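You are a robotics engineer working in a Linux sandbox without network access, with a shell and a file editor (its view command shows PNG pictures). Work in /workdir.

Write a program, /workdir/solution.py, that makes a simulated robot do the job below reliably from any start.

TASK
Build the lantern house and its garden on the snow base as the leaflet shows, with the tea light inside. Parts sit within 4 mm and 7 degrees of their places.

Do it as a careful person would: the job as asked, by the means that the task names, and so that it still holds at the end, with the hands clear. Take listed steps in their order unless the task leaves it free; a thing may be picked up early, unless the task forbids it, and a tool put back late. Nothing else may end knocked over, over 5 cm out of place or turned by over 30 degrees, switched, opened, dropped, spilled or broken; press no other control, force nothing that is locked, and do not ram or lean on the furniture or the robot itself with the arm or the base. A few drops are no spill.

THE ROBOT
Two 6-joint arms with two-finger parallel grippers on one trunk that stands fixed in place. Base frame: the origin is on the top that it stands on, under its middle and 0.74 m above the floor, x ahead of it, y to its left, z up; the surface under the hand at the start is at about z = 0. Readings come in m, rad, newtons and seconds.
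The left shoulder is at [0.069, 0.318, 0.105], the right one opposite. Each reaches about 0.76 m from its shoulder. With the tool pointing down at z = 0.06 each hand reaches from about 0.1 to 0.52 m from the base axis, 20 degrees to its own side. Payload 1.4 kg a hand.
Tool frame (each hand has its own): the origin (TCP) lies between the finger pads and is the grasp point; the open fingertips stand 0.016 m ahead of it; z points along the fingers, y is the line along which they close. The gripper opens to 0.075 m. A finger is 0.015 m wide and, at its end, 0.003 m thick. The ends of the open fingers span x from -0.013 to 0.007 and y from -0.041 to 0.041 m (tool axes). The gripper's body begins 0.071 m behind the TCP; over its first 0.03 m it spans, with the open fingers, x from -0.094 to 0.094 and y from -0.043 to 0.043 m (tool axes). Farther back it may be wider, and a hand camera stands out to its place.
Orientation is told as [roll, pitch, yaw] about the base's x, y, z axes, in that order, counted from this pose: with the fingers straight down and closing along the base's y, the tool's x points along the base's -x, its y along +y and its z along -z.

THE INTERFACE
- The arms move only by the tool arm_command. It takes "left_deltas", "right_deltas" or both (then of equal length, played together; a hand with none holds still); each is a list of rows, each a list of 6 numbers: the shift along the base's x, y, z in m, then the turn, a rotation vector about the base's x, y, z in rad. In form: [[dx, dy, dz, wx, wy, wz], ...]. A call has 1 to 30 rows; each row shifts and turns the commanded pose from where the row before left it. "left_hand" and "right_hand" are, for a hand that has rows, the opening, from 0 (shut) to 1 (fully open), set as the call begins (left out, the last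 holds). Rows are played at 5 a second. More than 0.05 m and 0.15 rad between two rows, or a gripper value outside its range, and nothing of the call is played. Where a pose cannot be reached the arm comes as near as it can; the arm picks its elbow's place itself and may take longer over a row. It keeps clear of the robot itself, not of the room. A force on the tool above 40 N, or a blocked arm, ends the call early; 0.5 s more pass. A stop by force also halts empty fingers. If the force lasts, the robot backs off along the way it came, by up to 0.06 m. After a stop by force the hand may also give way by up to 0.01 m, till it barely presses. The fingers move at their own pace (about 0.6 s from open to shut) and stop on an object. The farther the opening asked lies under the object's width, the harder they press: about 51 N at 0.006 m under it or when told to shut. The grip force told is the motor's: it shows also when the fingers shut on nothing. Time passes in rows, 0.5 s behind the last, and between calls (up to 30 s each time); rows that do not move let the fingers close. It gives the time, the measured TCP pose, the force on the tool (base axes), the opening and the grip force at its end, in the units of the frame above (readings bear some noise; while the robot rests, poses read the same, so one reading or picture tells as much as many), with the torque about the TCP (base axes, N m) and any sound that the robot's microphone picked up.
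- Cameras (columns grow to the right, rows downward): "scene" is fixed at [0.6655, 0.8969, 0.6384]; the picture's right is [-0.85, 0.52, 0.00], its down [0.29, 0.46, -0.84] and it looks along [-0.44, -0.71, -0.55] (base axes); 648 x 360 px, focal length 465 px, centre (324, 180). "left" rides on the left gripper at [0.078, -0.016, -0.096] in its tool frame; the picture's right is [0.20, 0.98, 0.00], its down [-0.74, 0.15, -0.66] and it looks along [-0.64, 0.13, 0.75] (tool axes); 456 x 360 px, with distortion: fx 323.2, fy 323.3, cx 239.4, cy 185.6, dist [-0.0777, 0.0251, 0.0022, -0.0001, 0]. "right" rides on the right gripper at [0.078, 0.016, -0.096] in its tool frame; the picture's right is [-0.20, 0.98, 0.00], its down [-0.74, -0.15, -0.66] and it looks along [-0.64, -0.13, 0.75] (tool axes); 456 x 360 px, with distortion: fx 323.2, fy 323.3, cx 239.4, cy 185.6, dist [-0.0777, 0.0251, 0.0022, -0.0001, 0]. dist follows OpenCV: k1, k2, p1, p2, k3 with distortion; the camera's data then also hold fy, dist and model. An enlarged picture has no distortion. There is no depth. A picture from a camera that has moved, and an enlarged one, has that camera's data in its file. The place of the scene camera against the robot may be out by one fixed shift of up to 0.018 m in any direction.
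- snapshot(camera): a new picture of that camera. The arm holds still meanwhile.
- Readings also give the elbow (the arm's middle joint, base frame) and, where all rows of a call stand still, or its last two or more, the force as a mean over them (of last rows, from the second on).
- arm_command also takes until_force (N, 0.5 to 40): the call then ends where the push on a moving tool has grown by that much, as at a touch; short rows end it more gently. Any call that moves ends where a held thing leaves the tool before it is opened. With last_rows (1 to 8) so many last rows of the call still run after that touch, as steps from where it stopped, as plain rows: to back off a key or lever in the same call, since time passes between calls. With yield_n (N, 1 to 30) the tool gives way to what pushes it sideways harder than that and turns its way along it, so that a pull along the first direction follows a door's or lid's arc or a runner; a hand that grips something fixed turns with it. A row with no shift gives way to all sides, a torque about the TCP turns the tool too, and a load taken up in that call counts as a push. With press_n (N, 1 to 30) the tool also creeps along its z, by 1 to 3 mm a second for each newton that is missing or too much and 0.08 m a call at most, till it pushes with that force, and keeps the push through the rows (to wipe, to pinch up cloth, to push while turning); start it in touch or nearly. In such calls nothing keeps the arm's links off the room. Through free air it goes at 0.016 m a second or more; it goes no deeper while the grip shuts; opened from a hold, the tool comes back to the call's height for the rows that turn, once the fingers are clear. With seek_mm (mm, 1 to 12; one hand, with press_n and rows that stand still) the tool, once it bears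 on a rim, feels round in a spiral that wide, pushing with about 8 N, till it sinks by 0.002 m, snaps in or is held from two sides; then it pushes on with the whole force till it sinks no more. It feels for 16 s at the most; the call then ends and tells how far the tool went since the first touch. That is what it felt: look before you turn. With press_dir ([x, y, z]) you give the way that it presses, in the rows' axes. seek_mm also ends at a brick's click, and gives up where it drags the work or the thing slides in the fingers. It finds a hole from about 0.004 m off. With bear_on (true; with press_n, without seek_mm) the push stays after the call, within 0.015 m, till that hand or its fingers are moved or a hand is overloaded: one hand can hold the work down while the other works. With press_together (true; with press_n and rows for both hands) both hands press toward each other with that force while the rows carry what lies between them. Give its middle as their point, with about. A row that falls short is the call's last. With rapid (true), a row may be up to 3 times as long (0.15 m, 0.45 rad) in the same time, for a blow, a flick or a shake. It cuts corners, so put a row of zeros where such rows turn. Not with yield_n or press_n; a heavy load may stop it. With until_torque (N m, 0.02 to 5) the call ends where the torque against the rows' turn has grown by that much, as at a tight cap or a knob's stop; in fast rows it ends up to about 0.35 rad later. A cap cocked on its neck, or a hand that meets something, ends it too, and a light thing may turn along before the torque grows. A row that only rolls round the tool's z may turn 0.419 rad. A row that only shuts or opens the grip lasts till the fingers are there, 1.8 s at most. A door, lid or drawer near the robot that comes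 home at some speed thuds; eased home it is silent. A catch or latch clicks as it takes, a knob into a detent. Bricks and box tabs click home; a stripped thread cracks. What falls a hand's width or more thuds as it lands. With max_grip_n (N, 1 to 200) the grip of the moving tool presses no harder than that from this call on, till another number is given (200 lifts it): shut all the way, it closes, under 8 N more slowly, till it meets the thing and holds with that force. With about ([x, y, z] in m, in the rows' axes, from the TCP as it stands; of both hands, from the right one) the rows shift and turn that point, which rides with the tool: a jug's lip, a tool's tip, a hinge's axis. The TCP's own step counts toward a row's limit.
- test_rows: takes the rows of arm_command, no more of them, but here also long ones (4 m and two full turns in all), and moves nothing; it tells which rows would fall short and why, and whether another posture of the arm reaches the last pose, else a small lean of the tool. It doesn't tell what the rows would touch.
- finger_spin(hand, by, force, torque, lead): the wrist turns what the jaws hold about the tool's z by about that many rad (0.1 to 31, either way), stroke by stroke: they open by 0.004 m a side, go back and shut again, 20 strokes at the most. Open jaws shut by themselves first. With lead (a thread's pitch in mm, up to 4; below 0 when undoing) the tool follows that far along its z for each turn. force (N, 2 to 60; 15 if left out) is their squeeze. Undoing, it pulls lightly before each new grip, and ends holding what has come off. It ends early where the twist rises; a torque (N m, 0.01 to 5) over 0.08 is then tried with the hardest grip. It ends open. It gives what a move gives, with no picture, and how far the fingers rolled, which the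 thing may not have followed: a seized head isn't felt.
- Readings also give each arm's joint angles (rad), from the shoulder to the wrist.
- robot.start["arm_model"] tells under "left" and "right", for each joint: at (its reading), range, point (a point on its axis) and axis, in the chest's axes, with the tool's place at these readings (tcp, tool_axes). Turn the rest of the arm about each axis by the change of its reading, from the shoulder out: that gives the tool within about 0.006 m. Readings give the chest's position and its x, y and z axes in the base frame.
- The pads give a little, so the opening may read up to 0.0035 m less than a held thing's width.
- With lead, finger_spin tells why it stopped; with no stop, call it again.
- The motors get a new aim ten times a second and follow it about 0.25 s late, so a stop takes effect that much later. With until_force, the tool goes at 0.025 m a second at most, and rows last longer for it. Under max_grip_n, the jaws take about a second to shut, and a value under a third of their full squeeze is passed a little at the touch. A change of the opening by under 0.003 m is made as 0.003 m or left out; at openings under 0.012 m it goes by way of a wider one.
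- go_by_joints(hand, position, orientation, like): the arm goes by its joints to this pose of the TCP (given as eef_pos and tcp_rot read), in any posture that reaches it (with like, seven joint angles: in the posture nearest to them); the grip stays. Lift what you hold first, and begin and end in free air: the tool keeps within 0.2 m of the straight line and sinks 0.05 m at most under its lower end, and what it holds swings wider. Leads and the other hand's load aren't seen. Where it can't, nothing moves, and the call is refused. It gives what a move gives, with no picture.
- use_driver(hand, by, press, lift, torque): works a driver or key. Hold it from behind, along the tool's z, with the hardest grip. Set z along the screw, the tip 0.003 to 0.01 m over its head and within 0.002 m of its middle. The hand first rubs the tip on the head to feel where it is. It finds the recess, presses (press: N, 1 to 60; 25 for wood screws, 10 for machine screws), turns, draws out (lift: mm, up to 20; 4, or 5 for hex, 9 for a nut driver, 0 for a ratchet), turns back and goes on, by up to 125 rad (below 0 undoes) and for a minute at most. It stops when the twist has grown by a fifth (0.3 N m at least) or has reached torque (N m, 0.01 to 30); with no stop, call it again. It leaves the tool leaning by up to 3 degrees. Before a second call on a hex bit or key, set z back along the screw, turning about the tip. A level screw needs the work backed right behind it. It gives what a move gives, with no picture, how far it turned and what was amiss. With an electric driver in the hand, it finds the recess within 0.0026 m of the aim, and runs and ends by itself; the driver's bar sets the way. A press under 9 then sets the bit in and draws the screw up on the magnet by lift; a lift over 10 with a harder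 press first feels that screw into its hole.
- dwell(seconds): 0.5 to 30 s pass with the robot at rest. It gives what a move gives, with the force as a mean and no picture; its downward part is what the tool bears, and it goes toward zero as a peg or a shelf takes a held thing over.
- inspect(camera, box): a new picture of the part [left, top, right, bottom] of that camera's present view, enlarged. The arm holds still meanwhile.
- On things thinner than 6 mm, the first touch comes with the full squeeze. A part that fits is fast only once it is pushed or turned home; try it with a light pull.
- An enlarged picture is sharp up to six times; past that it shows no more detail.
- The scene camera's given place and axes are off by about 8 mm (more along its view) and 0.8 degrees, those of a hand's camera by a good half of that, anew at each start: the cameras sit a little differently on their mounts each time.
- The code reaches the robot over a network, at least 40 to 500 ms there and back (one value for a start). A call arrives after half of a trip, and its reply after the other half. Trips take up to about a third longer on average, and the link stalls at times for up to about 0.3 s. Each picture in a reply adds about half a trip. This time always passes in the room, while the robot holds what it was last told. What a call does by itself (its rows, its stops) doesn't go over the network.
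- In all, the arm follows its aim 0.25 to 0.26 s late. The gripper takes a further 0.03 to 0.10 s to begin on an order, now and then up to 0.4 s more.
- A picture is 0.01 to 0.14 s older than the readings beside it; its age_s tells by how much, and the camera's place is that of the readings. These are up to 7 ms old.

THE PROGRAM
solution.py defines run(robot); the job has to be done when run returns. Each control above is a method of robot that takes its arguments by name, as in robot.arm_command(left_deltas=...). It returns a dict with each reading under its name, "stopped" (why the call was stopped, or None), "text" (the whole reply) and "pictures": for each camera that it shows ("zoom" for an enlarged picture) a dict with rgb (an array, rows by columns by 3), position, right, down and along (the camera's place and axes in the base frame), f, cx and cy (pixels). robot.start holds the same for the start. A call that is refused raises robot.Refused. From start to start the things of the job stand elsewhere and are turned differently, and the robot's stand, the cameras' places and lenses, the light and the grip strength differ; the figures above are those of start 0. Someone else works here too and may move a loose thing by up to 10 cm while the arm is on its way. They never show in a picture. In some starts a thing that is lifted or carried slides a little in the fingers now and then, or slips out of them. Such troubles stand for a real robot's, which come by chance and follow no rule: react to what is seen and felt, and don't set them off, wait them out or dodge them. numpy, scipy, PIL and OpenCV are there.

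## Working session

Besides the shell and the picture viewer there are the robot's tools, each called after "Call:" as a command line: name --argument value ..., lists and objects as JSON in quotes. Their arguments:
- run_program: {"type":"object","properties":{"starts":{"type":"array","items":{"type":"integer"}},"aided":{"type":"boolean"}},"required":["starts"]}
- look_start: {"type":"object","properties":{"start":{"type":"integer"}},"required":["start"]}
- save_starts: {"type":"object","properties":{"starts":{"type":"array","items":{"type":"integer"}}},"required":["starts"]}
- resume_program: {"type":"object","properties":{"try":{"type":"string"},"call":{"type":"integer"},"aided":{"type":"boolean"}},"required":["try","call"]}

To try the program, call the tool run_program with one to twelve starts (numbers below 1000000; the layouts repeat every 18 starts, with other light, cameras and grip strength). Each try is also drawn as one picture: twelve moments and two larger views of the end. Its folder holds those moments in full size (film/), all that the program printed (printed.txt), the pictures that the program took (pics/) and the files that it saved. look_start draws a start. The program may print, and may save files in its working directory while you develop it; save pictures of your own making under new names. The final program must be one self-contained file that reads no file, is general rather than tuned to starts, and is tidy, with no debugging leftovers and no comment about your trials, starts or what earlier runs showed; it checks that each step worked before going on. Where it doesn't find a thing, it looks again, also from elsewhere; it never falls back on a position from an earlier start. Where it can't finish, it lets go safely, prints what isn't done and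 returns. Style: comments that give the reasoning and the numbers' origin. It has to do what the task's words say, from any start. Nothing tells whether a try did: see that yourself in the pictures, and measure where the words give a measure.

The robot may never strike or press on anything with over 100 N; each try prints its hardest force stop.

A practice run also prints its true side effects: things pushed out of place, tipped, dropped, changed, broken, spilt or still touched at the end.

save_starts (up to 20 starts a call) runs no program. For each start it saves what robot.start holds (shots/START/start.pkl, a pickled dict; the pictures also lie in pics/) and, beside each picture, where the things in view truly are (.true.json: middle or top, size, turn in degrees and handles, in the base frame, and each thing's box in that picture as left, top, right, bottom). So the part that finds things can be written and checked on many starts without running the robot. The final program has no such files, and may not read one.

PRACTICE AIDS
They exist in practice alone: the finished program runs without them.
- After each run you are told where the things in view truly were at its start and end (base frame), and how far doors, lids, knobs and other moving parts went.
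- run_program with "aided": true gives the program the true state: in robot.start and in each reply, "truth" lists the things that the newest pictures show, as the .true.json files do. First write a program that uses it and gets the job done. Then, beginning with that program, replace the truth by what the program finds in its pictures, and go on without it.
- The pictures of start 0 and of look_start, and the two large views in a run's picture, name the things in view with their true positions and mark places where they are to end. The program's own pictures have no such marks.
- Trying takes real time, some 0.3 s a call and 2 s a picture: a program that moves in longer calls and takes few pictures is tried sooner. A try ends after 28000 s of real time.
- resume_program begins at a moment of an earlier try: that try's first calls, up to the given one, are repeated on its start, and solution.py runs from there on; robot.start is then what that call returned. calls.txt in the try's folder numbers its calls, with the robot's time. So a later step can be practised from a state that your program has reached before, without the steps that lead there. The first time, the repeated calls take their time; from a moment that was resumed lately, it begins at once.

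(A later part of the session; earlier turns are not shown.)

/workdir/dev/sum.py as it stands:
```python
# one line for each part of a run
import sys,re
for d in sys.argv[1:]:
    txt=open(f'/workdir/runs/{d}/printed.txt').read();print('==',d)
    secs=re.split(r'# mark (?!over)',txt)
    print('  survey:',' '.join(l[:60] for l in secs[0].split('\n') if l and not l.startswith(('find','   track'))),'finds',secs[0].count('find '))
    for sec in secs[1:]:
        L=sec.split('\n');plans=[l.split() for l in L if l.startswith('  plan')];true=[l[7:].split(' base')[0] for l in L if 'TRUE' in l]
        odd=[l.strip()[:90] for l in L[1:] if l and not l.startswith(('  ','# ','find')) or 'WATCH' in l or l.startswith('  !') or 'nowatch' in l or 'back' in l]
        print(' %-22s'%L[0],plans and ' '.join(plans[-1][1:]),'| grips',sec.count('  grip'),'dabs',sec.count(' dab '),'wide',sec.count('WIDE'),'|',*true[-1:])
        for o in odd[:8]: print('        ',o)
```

```bash
cd /workdir && wc -l solution.py src/*.py && ls runs 2>/dev/null | tail -5; ls | head -40
```

```text
  2276 solution.py
   136 src/a_geom.py
    68 src/b_kin.py
   232 src/c_solid.py
   225 src/d_kit.py
    60 src/d_tool.py
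   261 src/e_vision.py
   231 src/f_arm.py
   140 src/g_plan.py
   301 src/h_scene.py
    78 src/i_grasp.py
   454 src/j_job.py
  4462 total
030_start21
030_start25
031_start20
031_start39
032_start0
dev
pics
runs
shots
solution.py
src
start0
```

Call:
run_program --starts '[20,23]' --aided true

```text
start 20: the program ran to its end; ended at 1352 s after 501 calls; force stops 0; side effects: lh fence is still touched; picture: runs/033_start20/film.png
truly, at the start (base frame, m): snow base middle [0.316, 0.303, 0.01], turned -41.0 degrees; battery tea light middle [0.136, 0.25, 0.019], turned 159.0 degrees; red door gable middle [0.508, 0.407, 0.066], turned -124.0 degrees; white back gable middle [0.553, 0.377, 0.066], turned -124.0 degrees; side wall middle [0.416, 0.469, 0.043], turned -124.0 degrees; side wall middle [0.462, 0.438, 0.043], turned -124.0 degrees; picket fence middle [0.371, 0.499, 0.029], turned -124.0 degrees; grey roof middle [0.431, 0.12, 0.04], turned -135.0 degrees; orange chimney middle [0.174, 0.202, 0.021], turned 3.0 degrees; tall fir tree middle [0.287, 0.078, 0.055], turned -62.0 degrees; small fir tree middle [-0.039, 0.102, 0.038], turned -55.0 degrees; wooden snowman middle [0.22, 0.16, 0.038], turned 156.0 degrees; star post middle [0.198, -0.031, 0.063], turned -134.0 degrees; black top hat middle [0.083, -0.051, 0.009], turned -85.0 degrees; garden block middle [0.223, -0.006, 0.008], turned -134.0 degrees; lantern house leaflet middle [0.55, -0.005, 0.133], turned -136.0 degrees
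truly, at the end (base frame, m): snow base middle [0.317, 0.305, 0.01], turned -42.0 degrees; red door gable middle [0.295, 0.288, 0.07], turned 138.0 degrees; white back gable middle [0.351, 0.351, 0.07], turned 138.0 degrees; side wall middle [0.291, 0.348, 0.047], turned -132.0 degrees; side wall middle [0.354, 0.291, 0.047], turned -132.0 degrees; picket fence middle [0.554, 0.379, 0.071], turned -123.0 degrees; grey roof middle [0.521, 0.378, 0.045], turned -45.0 degrees; tall fir tree middle [0.273, 0.404, 0.065], turned -4.0 degrees; small fir tree middle [0.423, 0.277, 0.048], turned 153.0 degrees; wooden snowman middle [0.359, 0.214, 0.048], turned -41.0 degrees; star post middle [0.227, 0.355, 0.067], turned -27.0 degrees; wall block middle [0.466, 0.435, 0.008], turned -124.0 degrees; lantern house leaflet middle [0.55, -0.005, 0.133], turned -136.0 degrees
0.1]
   track l rack  0.34 44 [ 3.   0.7 -1.6] [-0.  -0.1 -0.1]
   track r rack  0.73 60 [ 0.9 -0.4  0.6] [ 0.1 -0.  -0. ]
   track r fence  0.77 89 [-0.9  0.2  0.6] [-0.3  0.3  0. ]
   track l fence  0.82 37 [-0.1  0.   0.4] [-0.4 -0.  -0.1]
   fused [ 0.1  0.3  0.4 -0.4  0.  -0.1] [-0.8 -0.4  0.5 -0.1  0.  -0.1] 0.4
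   = foot [ -3.    1.6 -11.8] true-est [1. 3. 3.] tilt 1 0.5
   home True [-3.   1.6 -2.3] [-1.9 -0.4  0.1]
   track l rack  0.64 164 [ 3.8  1.  -1.6] [ 0.2  0.1 -0.1]
   track r rack  0.83 188 [ 1.9  0.8 -0.8] [ 0.  -0.2 -0.2]
   track r fence  0.9 131 [-0.4 -0.2 -0.2] [-0.2  0.3 -0.1]
   track l fence  0.8 96 [-0.3 -0.2 -0.4] [0.2 0.2 0. ]
   fused [ 0.   0.   0.1 -0.3  0.  -0. ] [-0.1 -0.   0.1 -0.1  0.  -0. ] 0.4
   = foot [ 0.3 -0.1 -9.9] true-est [-0.  3.  3.] tilt 0 0.3
   sits True True [ 0.3 -0.1 -0.4 -0.2 -0.2 -0. ]
  plan left 9.3 1 -55 
   track l rack  0.71 251 [1.2 0.2 1.1] [-0.  -0.1  0.5]
   track l fence  0.73 118 [ 0.4 -0.3  0.2] [-0.2 -0.1  0.3]
  plan left 9.3 1 -55 
   track l fence  0.83 113 [-0.8  0.5 -0.6] [ 0.1  0.2 -0.7]
  grip [-0.7 -0.  -1.   0.2  0.4  0. ] gap 4.2 5.0
  ! 500 None ["left hand out of reach, approached as far as the arm can: row 7 (row 7: the arm would meet the robot's body; short by 0.004 m and 0.017 rad)"]
the left arm stopped: a pose was out of reach; trying again
  WATCH 501 roof (array([0.321, 0.317, 0.113]), 0) -> [0.521 0.378 0.045] 124 -45.0
  WATCH 501 chimney (array([0.322, 0.318, 0.162]), 0) -> [0.466 0.582 0.009] 86 -27.0
  WATCH 501 tall tree (array([0.272, 0.401, 0.065]), 0) -> [0.273 0.404 0.065] 0 -4.0
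  WATCH 501 small tree (array([0.421, 0.279, 0.048]), 1) -> [0.423 0.277 0.048] 5 153.0
  WATCH 501 star (array([0.23 , 0.354, 0.067]), 0) -> [0.227 0.355 0.067] 6 -27.0
File "solution.py", line 1423, in travel
    arm.play(rows, rest)
    ~~~~~~~~^^^^^^^^^^^^
  File "solution.py", line 1112, in play
    self.send(forward(self.hand, self.readings_of(np.array([*path] + [path[-1]] * rest))))
    ~~~~~~~~~^^^^^^^^^^^^^^^^^^^^^^^^^^^^^^^^^^^^^^^^^^^^^^^^^^^^^^^^^^^^^^^^^^^^^^^^^^^^^
  File "solution.py", line 1100, in send
    reply = self.robot.arm_command(**{self.hand + "_deltas": rows[first:first + 30]}, **options)
  File "solution.py", line 2233, in f
    if s.damaged and not globals().get('GO_ON'): raise RuntimeError('damaged '+s.damaged)
                                                 ^^^^^^^^^^^^^^^^^^^^^^^^^^^^^^^^^^^^^^^^
RuntimeError: damaged chimney

cpu 289 calls 501 pics 169

start 23: the program ran to its end; ended at 1063 s after 419 calls; force stops 0; side effects: none; picture: runs/033_start23/film.png
truly, at the start (base frame, m): snow base middle [0.332, 0.175, 0.01], turned -136.0 degrees; battery tea light middle [0.284, 0.317, 0.019], turned -143.0 degrees; red door gable middle [0.489, 0.354, 0.066], turned -155.0 degrees; white back gable middle [0.512, 0.304, 0.066], turned -155.0 degrees; side wall middle [0.442, 0.454, 0.043], turned -155.0 degrees; side wall middle [0.465, 0.404, 0.043], turned -155.0 degrees; picket fence middle [0.419, 0.504, 0.029], turned -155.0 degrees; grey roof middle [0.408, 0.014, 0.04], turned -135.0 degrees; orange chimney middle [0.217, 0.054, 0.021], turned 119.0 degrees; tall fir tree middle [0.26, -0.003, 0.055], turned 46.0 degrees; small fir tree middle [0.035, 0.127, 0.013], turned 173.0 degrees;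 wooden snowman middle [0.338, -0.199, 0.038], turned 34.0 degrees; star post middle [0.173, -0.108, 0.063], turned -127.0 degrees; black top hat middle [0.195, 0.222, 0.009], turned -151.0 degrees; garden block middle [0.194, -0.08, 0.008], turned -127.0 degrees; lantern house leaflet middle [0.58, -0.053, 0.133], turned -135.0 degrees
truly, at the end (base frame, m): snow base middle [0.334, 0.174, 0.01], turned -136.0 degrees; red door gable middle [0.319, 0.197, 0.07], turned -136.0 degrees; white back gable middle [0.378, 0.136, 0.07], turned -136.0 degrees; picket fence middle [0.418, 0.504, 0.029], turned -155.0 degrees; grey roof middle [0.349, 0.166, 0.113], turned -136.0 degrees; orange chimney middle [0.349, 0.166, 0.162], turned 138.0 degrees; tall fir tree middle [0.436, 0.209, 0.065], turned 89.0 degrees; small fir tree middle [0.035, 0.127, 0.013], turned 173.0 degrees; black top hat middle [0.195, 0.222, 0.009], turned -151.0 degrees; lantern house leaflet middle [0.58, -0.053, 0.133], turned -135.0 degrees; wall block middle [0.466, 0.4, 0.008], turned -155.0 degrees; garden block middle [0.194, -0.08, 0.008], turned -127.0 degrees
-2.  -0.4 -0.2] [0.3 0.2 0. ]
  grip [ 1.  -0.5  0.3  0.3  0.3  0.2] gap 42.6 44.0
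  watch 200 0.73 0.95 0.33 [ 0.93 -0.21 -0.29] 0.75
   track l base  0.71 29 [-1.  -2.4 -0.9] [-0.  -0.  -0.2]
   track r base  0.55 68 [-2.3  6.  -3. ] [ 0.2 -0.1  0.2]
   track r tall tree  0.88 177 [ 0.6 -3.1  4.3] [0.5 2.2 0. ]
   track l tall tree  0.62 53 [-0.4 -0.5 -1.1] [-1.9 -0.6 -0.2]
   fused [ 0.1 -0.4  0.8 -0.1  0.3  0.1] [ 1.1 -3.7  2.5  0.   0.1  0.2] 2.0
   = foot [-2.4 -1.3 21.7] true-est [ 0. -0.  0.] tilt 2 1.9
# mark over tall tree 403 210
   track l base  0.68 28 [0.3 0.6 0.4] [0.  0.  0.1]
   track r base  0.55 63 [ 0.6  1.  -0.1] [-0.   0.1 -0. ]
   track r tall tree  0.75 147 [ 0.9 -5.5  3. ] [ 0.2  0.2 -0. ]
   track l tall tree  0.53 45 [-0.4  0.1  0.3] [ 0.2 -0.3  0. ]
   fused [ 0.1 -3.2  1.3 -0.1  0.3 -0.1] [ 0.7 -2.8  2.1  0.   0.1 -0. ] 1.9
   = foot [0.6 3.  4.9] true-est [-1. -2. -1.] tilt 0 0.4
   dab [-0.   0.1  0. ] [ 1.8  0.5 -4.8] [-2.6  0.4  0. ]
     on [ 0.7  0.5 -8.4] [ 0.2  0.2 -0.4]
     on [ 2.1  1.2 -9.2] [-0.7  0.7  0.6]
   track l base  0.56 19 [-0.1 -2.7  0.7] [ 0.   0.1 -0.1]
   track r base  0.68 63 [ 0.6 -0.1  0.6] [ 0.  -0.  -0.1]
   track r tall tree  0.82 149 [ 1.4 -2.7  2.6] [ 0.2 -0.  -0. ]
   track l tall tree  0.48 41 [-0.1  0.1  0.4] [ 0.2 -0.3  0. ]
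   fused [ 0.9 -0.9  1.3 -0.1  0.1 -0. ] [ 0.6 -2.   1.7 -0.   0.1 -0. ] 1.3
   = foot [ 1.6  3.4 -8. ] true-est [-2. -3. -2.] tilt 1 0.9
   home True [1.6 3.4 2. ] [-0.7  0.7  0.6]
   track l base  0.84 46 [ 1.6 -1.4  2. ] [ 0.1  0.1 -0. ]
   track r base  0.7 74 [0.4 0.  0.3] [-0.  -0.1 -0.1]
   track r tall tree  0.87 164 [ 1.6 -4.9  2.9] [ 0.   0.1 -0. ]
   track l tall tree  0.35 55 [-0.1 -0.3 -0.2] [ 0.3  0.  -0. ]
   fused [ 1.  -2.8  1.3  0.   0.1 -0. ] [ 0.6 -2.1  1.6  0.   0.  -0. ] 1.4
   = foot [ 1.3  2.7 -8.7] true-est [-1. -2. -1.] tilt 0 0.1
   sits True True [-1.8  2.4  1.3  0.  -0.1 -0. ]
  TRUE [0. 1. 0.] foot 0.01 tilt 0 yaw -135 base [0.334, 0.174] -136.0
# mark small tree 419 217
no hold on the small tree; trying again
no hold on the small tree; trying again
no hold on the small tree; trying again
no hold on the small tree; trying again
no hold on the small tree; trying again
no hold on the small tree; trying again
no hold on the small tree; trying again
no hold on the small tree; trying again
no hold on the small tree; trying again
no hold on the small tree; trying again
TROUBLE the small tree does not get into its place
cpu 331 calls 419 pics 139
```

```bash
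cd /workdir && python dev/sum.py 033_start20 033_start23
```

```text
== 033_start20
  survey:  finds 9
 tea light 58 83        left 5.2 0 20 | grips 1 dabs 1 wide 3 | [ 0. -0.  0.] foot 0.013 tilt 0 yaw -58
 left wall 85 93        left 1.2 0 -15 | grips 1 dabs 1 wide 0 | [-0.  0.  0.] foot 0.011 tilt 0 yaw -180
 right wall 114 101     left 1.5 0 -15 | grips 1 dabs 1 wide 0 | [-0.  0.  0.] foot 0.011 tilt 0 yaw -180
 red gable 145 110      left 2.9 1 -25 | grips 1 dabs 1 wide 0 | [-0. -0. -0.] foot 0.011 tilt 0 yaw -180
 white gable 175 127    left 3.8 1 -30 | grips 1 dabs 2 wide 0 | [-0.  1. -0.] foot 0.011 tilt 0 yaw -180
 roof 207 139           left 2.5 0 -15 | grips 1 dabs 1 wide 0 | [-0. -1.  1.] foot 0.073 tilt 0 yaw -90
 chimney 236 152        left 1.5 0 -30 | grips 1 dabs 1 wide 2 | [-0.  0.  1.] foot 0.141 tilt 0 yaw 45
 tall tree 265 166      left 1.0 0 15 | grips 1 dabs 2 wide 0 | [0. 0. 0.] foot 0.01 tilt 0 yaw 38
         the tall tree is not where it was; trying again
 small tree 302 192     left 1.2 0 0 | grips 1 dabs 1 wide 0 | [-0.  1.  1.] foot 0.01 tilt 1 yaw -165
 star 333 209           left 1.8 0 20 | grips 1 dabs 2 wide 1 | [-0.  0.  1.] foot 0.01 tilt 0 yaw 1
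 snowman 362 220        left 0.7 0 10 | grips 1 dabs 8 wide 5 | [-1.  0.  0.] foot 0.01 tilt 0 yaw 0
         the base is not where it was; trying again
 fence 432 264          left 9.3 1 -55 | grips 2 dabs 5 wide 2 |
         the rack is not where it was; trying again
         ! 500 None ["left hand out of reach, approached as far as the arm can: row 7 (row 7: the a
         the left arm stopped: a pose was out of reach; trying again
         WATCH 501 roof (array([0.321, 0.317, 0.113]), 0) -> [0.521 0.378 0.045] 124 -45.0
         WATCH 501 chimney (array([0.322, 0.318, 0.162]), 0) -> [0.466 0.582 0.009] 86 -27.0
         WATCH 501 tall tree (array([0.272, 0.401, 0.065]), 0) -> [0.273 0.404 0.065] 0 -4.0
         WATCH 501 small tree (array([0.421, 0.279, 0.048]), 1) -> [0.423 0.277 0.048] 5 153.0
         WATCH 501 star (array([0.23 , 0.354, 0.067]), 0) -> [0.227 0.355 0.067] 6 -27.0
== 033_start23
  survey:  finds 9
 tea light 57 85        left 2.7 0 0 | grips 1 dabs 21 wide 3 | [0. 0. 0.] foot 0.013 tilt 0 yaw 66
         the tea light does not go into its place; trying again
 left wall 143 100      left 1.1 0 -10 | grips 1 dabs 1 wide 0 | [ 1. -0.  1.] foot 0.011 tilt 1 yaw 180
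 right wall 172 109     left 1.1 0 -10 | grips 1 dabs 1 wide 0 | [ 0. -0.  0.] foot 0.011 tilt 0 yaw 180
 red gable 202 119      left 2.8 0 -15 | grips 1 dabs 3 wide 3 | [ 1. -1. -0.] foot 0.011 tilt 0 yaw 0
 white gable 239 132    left 3.1 1 -10 | grips 1 dabs 1 wide 1 | [-0. -1. -0.] foot 0.011 tilt 0 yaw 0
 roof 271 145           left 2.2 0 -20 | grips 1 dabs 1 wide 0 | [-0. -0.  0.] foot 0.073 tilt 0 yaw -90
 chimney 298 159        left 1.5 0 30 | grips 1 dabs 2 wide 1 | [-0.  2.  1.] foot 0.141 tilt 0 yaw -176
 tall tree 332 176      left 2.3 0 15 | grips 2 dabs 2 wide 1 | [0. 1. 0.] foot 0.01 tilt 0 yaw -135
         the base is not where it was; trying again
         the base is not where it was; trying again
 small tree 419 217     [] | grips 0 dabs 0 wide 0 |
         no hold on the small tree; trying again
         no hold on the small tree; trying again
         no hold on the small tree; trying again
         no hold on the small tree; trying again
         no hold on the small tree; trying again
         no hold on the small tree; trying again
         no hold on the small tree; trying again
         no hold on the small tree; trying again
```

View /workdir/runs/033_start20/film.png

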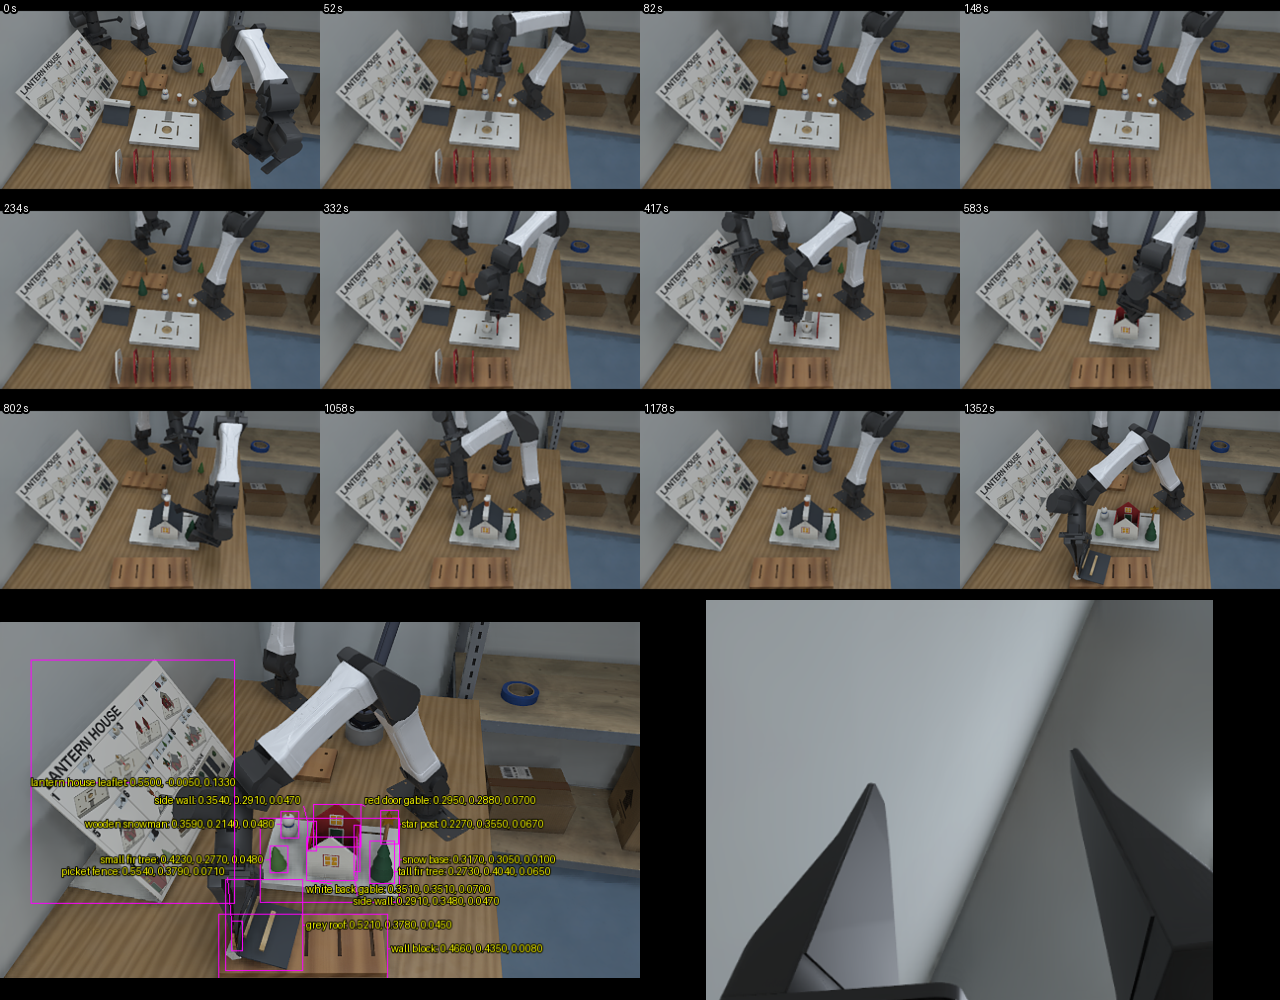

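```bash
cd /workdir && cat src/j_job.py
```

```text
# ---------------------------------------------------------------- seating a part

# A chamfer of 1.2 mm leads a tab or peg in, and the hand lands to about 0.7 mm. A picture tells a seat's place as well
# as that across the line of sight, but worse along it, so the other arm watches from the side. Then the part is dabbed
# onto its seat, each time where the mouth is now likeliest to be, till it sinks.
LEAD_IN, TOUCH = 1.2 * MM, 0.6 * MM
DAB_HEIGHT, DAB_DEPTH = 4 * MM, 5.5 * MM                 # the arm gives 2 mm a newton, so a dab that misses presses with 2 N
EDGE_BIAS = 0.3 * MM


def blur(shot, fit, frame, doubt):
    """The covariance, about the frame, of a fitted pose, or the given doubt where there is no fit.

    Chamfers and shade move an outline a little, which changes its size, and so the distance that it seems to have."""
    if not fit:
        return np.diag((doubt * UNITS) ** 2)
    line = place_of(shot.pose) - place_of(frame)
    share = EDGE_BIAS / min(0.06, norm(np.ptp(fit.outlines[0].points, axis=0)) / 2)
    bias = block_diag(spread_about(line, share * norm(line), EDGE_BIAS), spread_about(line, share / 2, share * 2))
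    return spread_in(frame, fit.spread, fit.frame) + bias


class Seating:
    """Brings an arm's load onto its target. Places are those of the load's foot, counted from the middle of the seat's mouth."""

    def __init__(self, job, arm, guise):
        self.job, self.arm, self.thing, self.seat, self.guise = job, arm, arm.load, arm.load.target, guise
        self.bottom = -self.seat.depth * EZ
        self.watcher, self.side_on_host = None, None     # the other arm, and its camera's pose against the seat's board
        self.spread = None                               # the covariance of the foot's place
        self.nudge = np.zeros(3)                         # makes up for what the dabs have been landing off

    def tool(self, foot):
        return self.seat.pose @ pose(p=foot - self.bottom) @ self.guise @ inv(self.thing.on_host)

    def foot(self, tool=None):
        """The foot's place now, or with the tool at another pose."""
        return place_of(inv(self.seat.pose) @ (self.thing.pose if tool is None else tool @ self.thing.on_host)) + self.bottom

    def post_watcher(self):
        """Send the other arm where it sees much of the part and of the seat, across the own camera's line of sight and best
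        along the fingers' closing line."""
        job, thing, host, other = self.job, self.thing, self.seat.host, self.job.other(self.arm)
        poised = self.tool(DAB_HEIGHT * EZ)
        rim = apply(host.pose, host.body.edges[:, 0])
        rim = rim[np.argsort(norm(rim - place_of(self.seat.pose)))[:120:4]]
        screens = job.bodies([thing, host]) + self.arm.as_obstacles(0, self.arm.reach(poised)[0])
        q, shown, lines = viewpoints(other, np.vstack([rim, apply(poised @ thing.on_host, thing.body.dots)]), (0.25, 0.75),
                                     job.obstacles(other) + self.arm.as_obstacles(0.035), screens)
        own = unit(place_of(poised @ self.arm.mount) - place_of(self.seat.pose))
        seen = 1.5 * shown[:, :len(rim)].mean(1) + 2.5 * shown[:, len(rim):].mean(1)
        prices = norm(lines) - seen - np.abs(unit(lines) @ poised[:3, 1]) + 2 * (unit(lines) @ own) ** 2
        if not len(q): print("  nowatch", other.hand)
        if job.go_to_any(other, q[np.argsort(prices)]):
            self.watcher = other
            k = prices.argmin();print("  watch", len(q), shown[k, :30].mean().round(2), shown[k, 30:].mean().round(2), norm(lines[k]).round(2), (unit(lines[k]) @ poised[:3, :3]).round(2), (unit(lines[k]) @ own).round(2))

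    def sight_seat(self, shot, side):
        """Move the seat to where the own camera sees it, and the watcher's camera to match. Gives both fits."""
        job, host, mouth = self.job, self.seat.host, pose(p=place_of(self.seat.pose))
        own = job.track(host.root, shot, FLAT, mouth, rider=host)
        if self.side_on_host is not None:
            side.pose = host.root.pose @ self.side_on_host
        other = side and job.anchor(host.root, side, OTHER_ARM, mouth, 0.5, rider=host)
        if not (own or other) and False in (own, other):
            host.root.lose()
            raise Trouble(f"the {host.root.name} is not where it was")
        if other:
            self.side_on_host = inv(host.root.pose) @ side.pose
        return (job.track(host, shot, SEATED), side and job.anchor(host, side, SEATED)) if host.host else (own, other)

    def sight(self, doubts=HELD):
        """See where the part is against its seat, and how well that is known. Tells whether any camera saw it.

        The own camera sees a plate edge on, so it seeks a large slide only where the watcher does not show it."""
        job, thing, host = self.job, self.thing, self.seat.host
        frame, tool = pose(p=place_of(thing.pose)), self.arm.pose if thing.host is self.arm else None
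        shot = job.look(self.arm)
        side = self.watcher and job.look(self.watcher, apply(thing.pose, thing.body.middle[None] / 2)[0], 0.05 + 0.6 * thing.body.radius)
        own_seat, side_seat = self.sight_seat(shot, side) if host else (None, None)
        other = side_seat and job.fit(thing, side, SIDELONG, least=0.5)
        slid = [moved(thing.pose, step_in(tool, thing.pose, other.pose) * SLIDING, tool)] if other and tool is not None else []
        own = job.track(thing, shot, doubts[:1] if other else doubts, tool, hints=slid)
        part_spread, seat_spread = blur(shot, own, frame, SIDELONG[0]), blur(shot, own_seat, frame, FLAT[0])
        spread = part_spread + seat_spread
        if other:                                            # a Kalman step, shared out between the part and its seat
            weight = np.linalg.inv(spread + blur(side, side_seat, frame, None) + blur(side, other, frame, None))
            apart = step_in(frame, thing.pose, other.pose)
            T = moved(thing.pose, part_spread @ weight @ apart, frame)
            host.root.pose = moved(host.root.pose, -seat_spread @ weight @ apart * [1, 1, 1, 0, 0, 1], frame)
            thing.pose = T
            print("   fused", (spread @ weight @ apart / UNITS).round(1), ((apart - spread @ weight @ apart) / UNITS).round(1), round(np.sqrt(apart @ weight @ apart), 1))
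            spread = (spread - spread @ weight @ spread) * max(1, apart @ weight @ apart / 6)
        self.spread = self.seat.pose[:3, :3].T @ spread[:3, :3] @ self.seat.pose[:3, :3]
        job.robot.compare(self)
        return bool(own or other)

    def may_be_home(self, slack):
        """Whether the last look lets the foot be within about `slack` of the seat's bottom."""
        miss = self.foot() - self.bottom
        return miss @ np.linalg.solve(4 * self.spread + slack ** 2 * np.eye(3), miss) < 1

    def approach(self):
        """Go over the seat, and again if the pictures from there show it elsewhere."""
        self.job.park(self.job.other(self.arm))
        if self.seat.host:
            self.seat.host.root.level()
        for attempt in range(3):
            above = raised(self.arm, self.tool(self.bottom), self.seat.aside)
            if attempt and norm(place_of(above) - place_of(self.arm.pose)) < 8 * MM:
                break
            self.job.travel(self.arm, self.arm.reach(above)[0], rest=2)
            if self.seat.host and not attempt:
                self.post_watcher()
            self.sight()

    def poise(self, place):
        tool = self.tool(place + DAB_HEIGHT * EZ + self.seat.own_aside / 4)
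        self.arm.follow([tool], 0.004)
        self.arm.settle(tool, place_of(self.thing.on_host), 1.2 * MM)
        self.sight()

    def lower(self, place, heights, angles, firm=0):
        """Rock the part through these heights over the place. It is expected to bear from the height `firm` down."""
        pivot, presses = place_of(self.thing.on_host), np.clip(firm - heights, 0, DAB_DEPTH)[:, None]
        sideways = self.arm.downward(pivot) @ self.seat.pose[:3, :3] * LEVEL
        self.arm.follow(rocking(self.tool(place + heights[:, None] * EZ + presses * sideways), pivot, angles), 0.004)

    def dab(self, aim, depth):
        """Touch down at the aim. The next dab makes up for half of this one's error, but does not fight an obstacle."""
        self.lower(aim + self.nudge, np.r_[[DAB_HEIGHT] * 4, np.linspace(DAB_HEIGHT, -depth, 7), [-depth] * 5],
                   [14, 11, 8, 4, 0, 0, 0, 0, 12, 14, 14, 12, 9, 5, 0, 0])
        self.nudge = np.clip(self.nudge + (aim - self.foot()) * LEVEL / 2, -1.5 * MM, 1.5 * MM)
        print("   dab", (aim / MM).round(1), (self.foot() / MM).round(1), self.arm.force)
        return self.foot()

    def lay(self):
        """Nothing guides a part that is only laid down, and the roof could slide along its ridge: it has to land right."""
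        aim = np.zeros(3)
        for _ in range(6):
            self.poise(aim)
            landed = self.dab(aim, 0.7 * DAB_DEPTH)
            if landed[2] < aim[2] - 0.5 * DAB_DEPTH:
                aim[2] = landed[2]
            elif self.seat.host is None or self.sight() and norm(self.foot() * [1, 0.5, 0.3]) < 1.5 * MM:
                return True

    def likeliest_mouth(self, misses):
        """Where to dab next, given the tool poses that were asked for and reached by the dabs that did not sink.

        The height at which they were stopped tells where along a line of sight the mouth is."""
        mouths = RANDOM.standard_t(3, (3000, 3)) @ np.linalg.cholesky(self.spread + TOUCH ** 2 * np.eye(3)).T
        odds = np.ones(len(mouths))
        if misses:
            feet = self.foot(np.array(misses))
            near = np.exp(-(norm(mouths[:, None, None, :2] - feet[..., :2]) / LEAD_IN) ** 4)
            odds = (1 - near * [0.4, 0.8]).prod((1, 2)) / (1 + ((mouths[:, 2] - np.percentile(feet[:, 1, 2], 70)) / TOUCH) ** 2) ** 1.5
        gains = np.exp(-(cdist(mouths[:600, :2], mouths[:, :2]) / LEAD_IN) ** 2) @ odds
        return np.r_[mouths[gains.argmax(), :2], np.average(mouths[:, 2], weights=odds)]

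    def press_on(self, aim, place):
        """Press deeper at this place for as long as the part gives way. Tells whether it has sunk into something."""
        depth, before = self.seat.depth, aim[2]
        for pressed in np.arange(2 * DAB_DEPTH, depth + DAB_DEPTH + 2 * MM, DAB_DEPTH):
            if self.foot()[2] > before - LEAD_IN:
                break
            before = self.foot()[2]
            heights = -np.minimum(pressed - np.r_[3.6, 1.8, [0] * 6] * MM, depth + 4 * MM)
            self.lower(np.r_[place[:2], aim[2]], heights, [10, 12, 14, 12, 9, 5, 0, 0], -depth)
            print("     on", (self.foot() / MM).round(1), self.arm.force)
        return self.foot()[2] < aim[2] - 0.6 * depth

    def insert(self):
        """Dab till the part sinks, and see that it has sunk into its seat. A host that stands on the base itself, the roof or
        the snowman, may move with each dab: it is looked at each time, and dragged back."""
        host = self.seat.host
        wobbly, aim, misses = host.host is not None, np.zeros(3), []
        for count in range(20):
            if wobbly or count % 5 == 0:
                self.poise(aim)
            if not count:
                first_place = place_of(host.on_host @ self.seat.on_host)
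            aim = self.likeliest_mouth(misses)
            landed = self.dab(aim, DAB_DEPTH)
            misses.append([self.tool(aim), self.arm.pose])
            sunk = self.press_on(aim, aim if wobbly else landed)
            if sunk:
                self.sight()
                sunk = self.may_be_home(3.5 * MM)
                print("   home", sunk, ((self.foot() - self.bottom) / MM).round(1), self.arm.force)
            on_base = host.on_host @ self.seat.on_host
            drift = (place_of(on_base) - first_place) @ on_base[:3, :3] * LEVEL
            if wobbly and norm(drift) > 1.5 * MM:
                print("     back", (drift / MM).round(1))
                self.lower(self.foot() - drift, np.full(6, -3 * MM), [10, 12, 9, 5, 0, 0])
            if sunk:
                return True
            if self.foot()[2] < aim[2] - 2 * LEAD_IN:
                self.arm.follow([self.tool(np.r_[self.foot()[:2], aim[2] + DAB_HEIGHT])], 0.003)

    def sits(self):
        """Whether the part, once let go, is on its seat, with a margin against the 4 mm and 7 degrees allowed."""
        seen, miss = self.sight(SEATED), self.thing.miss(self.seat)
        print("   sits", seen, self.may_be_home(2.7 * MM), (miss / UNITS).round(1))
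        if not (seen and self.may_be_home(2.7 * MM)) or norm(miss[3:5]) > 4.5 * DEG:
            return False
        if self.thing.has_face and self.seat is self.thing.home:
            self.job.sight_face(self.thing)
            if abs(self.thing.miss(self.seat)[5]) > 4 * DEG:
                return False
        self.thing.on_host = self.seat.on_host @ (np.eye(4) if self.seat is self.thing.home else self.guise)
        return True


# ---------------------------------------------------------------- building

FRONT = -EY
RELAY = 6                                                # the price of setting a part down on the way and taking it anew


class Job(Scene):
    def __init__(self, robot):
        super().__init__(robot)
        self.parts = [thing for thing in self.things.values() if thing.grips]
        self.undone = list(self.parts)

    def spare_seats(self, thing):
        """Free seats that fit the thing and, unless it stands on a tab or peg, free places on the table to lay it as it lay.

        The table's edges are not known, but it surely reaches from one thing on it to another."""
        others = [t for t in self.things.values() if t.placed and t is not thing]
        places = np.array([place_of(t.pose) for t in others if t.grips])
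        seats = [seat for seat in thing.spares if norm(places - place_of(seat.pose)).min() > 0.015]
        if not thing.spares or tilt_of(thing.rest) > 1:
            ends = RANDOM.choice([place_of(t.pose) for t in others] + [arm_foot(hand) for hand in HANDS], (400, 2)) * LEVEL
            middles = ends[:, 0] + RANDOM.random((400, 1)) * (ends[:, 1] - ends[:, 0])
            room = clearance(middles[:, None] + 0.01 * EZ, np.zeros(1), self.obstacles(self.arms[0], [thing]), 0.2) - thing.body.radius
            middles = middles[np.argsort(-np.minimum(room, 0.06) + 0.05 * norm(middles - place_of(thing.home.pose)))[:16]]
            centred = pose(p=-apply(thing.rest, thing.body.middle[None])[0] * LEVEL) @ thing.rest
            seats += [Seat(None, pose(p=middle) @ turn(2, 2.4 * k) @ centred) for k, middle in enumerate(middles)]
        return seats

    def plan(self, thing, arms):
        """The cheapest arm and hold (tool pose in the thing, width) that serve both to take the thing and to seat it.

        Where that is dear, a spare seat may become the thing's target: from there either arm can take it anew."""
        holds = {arm: Holds(arm, thing, self.obstacles(arm, [thing], alone=True)) for arm in self.arms}
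        taking = {arm: holds[arm].prices_at(thing.pose) for arm in arms}
        options = [(taking[arm] + holds[arm].leaving(thing.home), arm, thing.home) for arm in arms]
        if min(prices.min() for prices, _, _ in options) > 2 * RELAY:
            for seat in self.spare_seats(thing):
                onward = min((each.leaving(seat) + each.leaving(thing.home)).min() for each in holds.values())
                options += [(taking[arm] + holds[arm].leaving(seat) + RELAY + onward, arm, seat) for arm in arms]
        prices, arm, thing.target = min(options, key=lambda option: option[0].min())
        if not np.isfinite(prices.min()):
            raise Trouble(f"no hold on the {thing.name}")
        k = np.unravel_index(prices.argmin(), prices.shape)
        print("  plan", arm.hand, round(prices[k], 1), k[0] // len(LEANS), round(LEANS[k[0] % len(LEANS)] / DEG), "RELAY" * (thing.target is not thing.home))
        return arm, holds[arm].tools[k], holds[arm].widths[k[0]]

    def sight(self, thing, shot, doubts=LOOSE):
        """Make sure of a thing that is to be taken and, at first sight, of the board that it stands in."""
        if not shot:
            raise Trouble(f"there is no view of the {thing.name}")
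        if thing.host and doubts is LOOSE and self.track(thing.root, shot, FLAT) is False:
            thing.root.lose()
            raise Trouble(f"the {thing.root.name} is not where it was")
        if not self.track(thing, shot, doubts):
            thing.lose()
            raise Trouble(f"the {thing.name} is not where it was")

    def sight_face(self, thing):
        """Find which way the snowman looks, from his likeliest front. A turn that hides his face scores nothing, and
        one that expects it where it is not scores less."""
        turns, scores = turn(2, np.arange(360) * DEG), np.zeros(360)
        for _ in range(4):
            shot = self.look_at(thing, thing.pose, side=FRONT)
            self.sight(thing, shot)
            points = apply(thing.pose @ turns, FACE).reshape(-1, 3)
            plain = [(Body(*thing.body.solids[:-1]), thing.pose, 0), *self.bodies([thing])]
            shown = shot.shows(shot.pixels(points)) & ~hidden(place_of(shot.pose), points, plain)
            like = likeness(sample(shot.tones, shot.pixels(points)).reshape(360, -1, 3), FACE_PAINTS)
            scores += ((like - 0.25) * shown.reshape(360, -1)).sum(1)
            best = sum(np.roll(scores, k) for k in range(-3, 4)).argmax()
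            thing.pose, scores = thing.pose @ turns[best], np.roll(scores, -best)
            print("   face", best, round(yaw_of(thing.pose) / DEG), scores[0].round(1))
            if scores[0] > 2:
                break

    def take(self, thing):
        if thing.host is None:
            thing.rest = thing.rests[np.abs(tilt_of(thing.rests) - tilt_of(thing.pose)).argmin()]
        if thing.has_face and not thing.at_home:
            self.sight_face(thing)
        arm, hold, width = self.plan(thing, self.arms)
        self.sight(thing, self.look_at(thing, thing.pose, arm, arm.reach(backed(arm, thing.pose @ hold))[0]))
        self.park(self.other(arm))
        for _ in range(3):
            arm, hold, width = self.plan(thing, [arm])
            arm.set_gap(width + SPARE, 1)
            planned = thing.pose @ hold
            self.travel(arm, arm.reach(backed(arm, planned))[0], rest=2)
            self.sight(thing, self.look(arm), JUST_SEEN)
            tool = thing.pose @ hold
            if norm(place_of(tool) - place_of(planned)) < 5 * MM:
                break
        else:
            raise Trouble(f"the {thing.name} does not stay put")
        try:
            arm.follow([backed(arm, tool, share) for share in (1, 0.8, 0.6, 0.45, 0.3, 0.2, 0.1, 0.05)], 0.004)
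            if arm.settle(tool, FINGERTIP, 1.3 * MM) > 3 * MM:
                raise Trouble(f"the fingers do not get around the {thing.name}")
            off = step_between(np.eye(4), inv(tool) @ arm.pose)
            arm.set_gap(0, 6, max_grip_n=thing.squeeze)
            print("  grip", (off * np.repeat([1 / MM, 1 / DEG], 3)).round(1), "gap", round(arm.gap / MM, 1), width / MM)
            if not arm.holds(width):
                raise Trouble(f"the fingers missed the {thing.name}")
        except Trouble:
            self.let_go(arm, width)
            raise
        thing.host, thing.on_host = arm, inv(hold @ stepped(np.eye(4), off * SLIDING))
        arm.load, arm.load_width = thing, width
        self.lift(arm, tool)

    def lift(self, arm, tool):
        clear = shift(z=LIFT) @ tool
        arm.follow([clear, *line(clear, raised(arm, tool), 0.008, 0.04)], 0.004)

    def let_go(self, arm, width):
        """Stop pushing, open the fingers where they are, and draw them back."""
        tool = arm.pose
        arm.follow([tool] * 2, 0.004)
        arm.set_gap(width + SPARE, 3)
        arm.load = None
        arm.follow([backed(arm, tool, share) for share in (0.1, 0.2, 0.3, 0.45, 0.6, 0.8, 1, 1)])

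    def best_guise(self, arm, seat):
        """The turn in which the arm's load is best left on the seat, or None if the arm cannot leave it there."""
        thing = arm.load
        lenient = [(body, T, margin - 3 * MM) for body, T, margin in self.obstacles(arm, alone=True)]
        prices = station_prices(arm, thing, seat.pose, (seat.pose @ thing.guises @ inv(thing.on_host))[None],
                                np.array([arm.load_width]), turning_prices(thing, seat), lenient, seat.aside)[0]
        return thing.guises[prices.argmin()] if np.isfinite(prices.min()) else None

    def set_down(self, arm, seats):
        """Leave the arm's load on the first of these seats that it can reach as it is held. Tells whether it sits there."""
        thing = arm.load
        for thing.target in seats:
            guise = self.best_guise(arm, thing.target)
            if guise is not None:
                break
        else:
            raise Trouble(f"the {thing.name} cannot be set down as it is held")
        seating = Seating(self, arm, guise)
        seating.approach()
        mark(self, "over " + thing.name)
        try:
            if not (seating.insert() if thing.target.depth else seating.lay()):
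                raise Trouble(f"the {thing.name} does not go into its place")
        except Trouble:
            self.lift(arm, arm.pose)
            raise
        self.let_go(arm, arm.load_width)
        thing.put(thing.target.host, thing.target.pose @ guise)
        return seating.sits()

    def install(self, thing):
        """Bring the thing home, whatever befalls it on the way. If it will not go in as it is held, it is set down elsewhere."""
        failures = 0
        for _ in range(10):
            try:
                self.take_stock(len(self.shots) - 1)
                if thing.host not in self.arms:
                    self.take(thing)
                spares = self.spare_seats(thing)
                sits = self.set_down(thing.host, [thing.target] + spares if failures < 2 else spares + [thing.target])
                if sits and thing.target is thing.home:
                    return
                failures = 0
            except Trouble as trouble:
                print(f"{trouble}; trying again")
                failures = (failures + 1) * (thing.host in self.arms)
                self.check_loads()
        raise Trouble(f"the {thing.name} does not get into its place")

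    def check_loads(self):
        for arm in self.arms:
            if arm.load and not arm.holds(arm.load_width):
                arm.load.lose()
                arm.load = None

    def seems_placed(self, thing, shot):
        """Whether a picture, anchored on the base, shows the part within its tolerance; None if it shows too little."""
        fit = self.fit(thing, shot, SEATED)
        if not fit:
            return fit
        miss = step_in(thing.pose @ pose(p=thing.body.middle), thing.pose, fit.pose)
        print("   check", thing.name, (miss / UNITS).round(1))
        return bool(norm(miss[:3]) < 3.5 * MM and norm(miss[3:5]) < 6 * DEG)

    def strays(self):
        """The parts that later steps have put out of place. All are seen from two sides, and doubtful ones twice from near by."""
        def anchored_look(thing, side):
            shot = self.look_at(thing, thing.pose, side=side)
            return shot and self.anchor(self.base, shot, OTHER_ARM, pose(p=place_of(thing.pose))) and shot

        overviews = [anchored_look(self.base, side) for side in (FRONT + EX, FRONT - EX)]
        strays = []
        for thing in self.parts[1:]:                         # the tea light is shut in
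            if False in [self.seems_placed(thing, shot) for shot in overviews if shot]:
                shots = [anchored_look(thing, side) for side in (EX, -EX)]
                verdicts = [self.seems_placed(thing, shot) for shot in shots if shot]
                strays += [thing] * (False in verdicts and True not in verdicts)
        return strays

    def build(self):
        if not self.base.found:
            self.survey()
        for _ in range(3):
            while self.undone:
                mark(self, self.undone[0].name)
                self.install(self.undone[0])
                self.robot.judge(self, self.undone[0])
                self.undone.pop(0)
            mark(self, "end")
            strays = self.strays()
            self.undone = [thing for thing in self.parts if thing in strays or thing.host in strays]
            if not self.undone:
                return
            if self.parts.index(self.undone[0]) <= self.parts.index(self.things["roof"]):
                break                                        # these cannot be taken out without pulling the house down
        raise Trouble("parts have come out of place")

    def retire(self):
        """Set down what a hand still holds, and draw both arms back."""
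        self.check_loads()
        for arm in self.arms:
            for step in (lambda: arm.load and self.set_down(arm, self.spare_seats(arm.load)), lambda: self.park(arm)):
                try:
                    step()
                except Trouble as trouble:
                    print(trouble)


def run(robot):
    job = Job(robot)
    try:
        job.build()
        print("The lantern house and its garden are built.")
    except (Trouble, robot.Refused) as trouble:
        print(f"Stopped, as {trouble}. Not done: {', '.join(thing.name for thing in job.undone)}.")
    job.retire()
```

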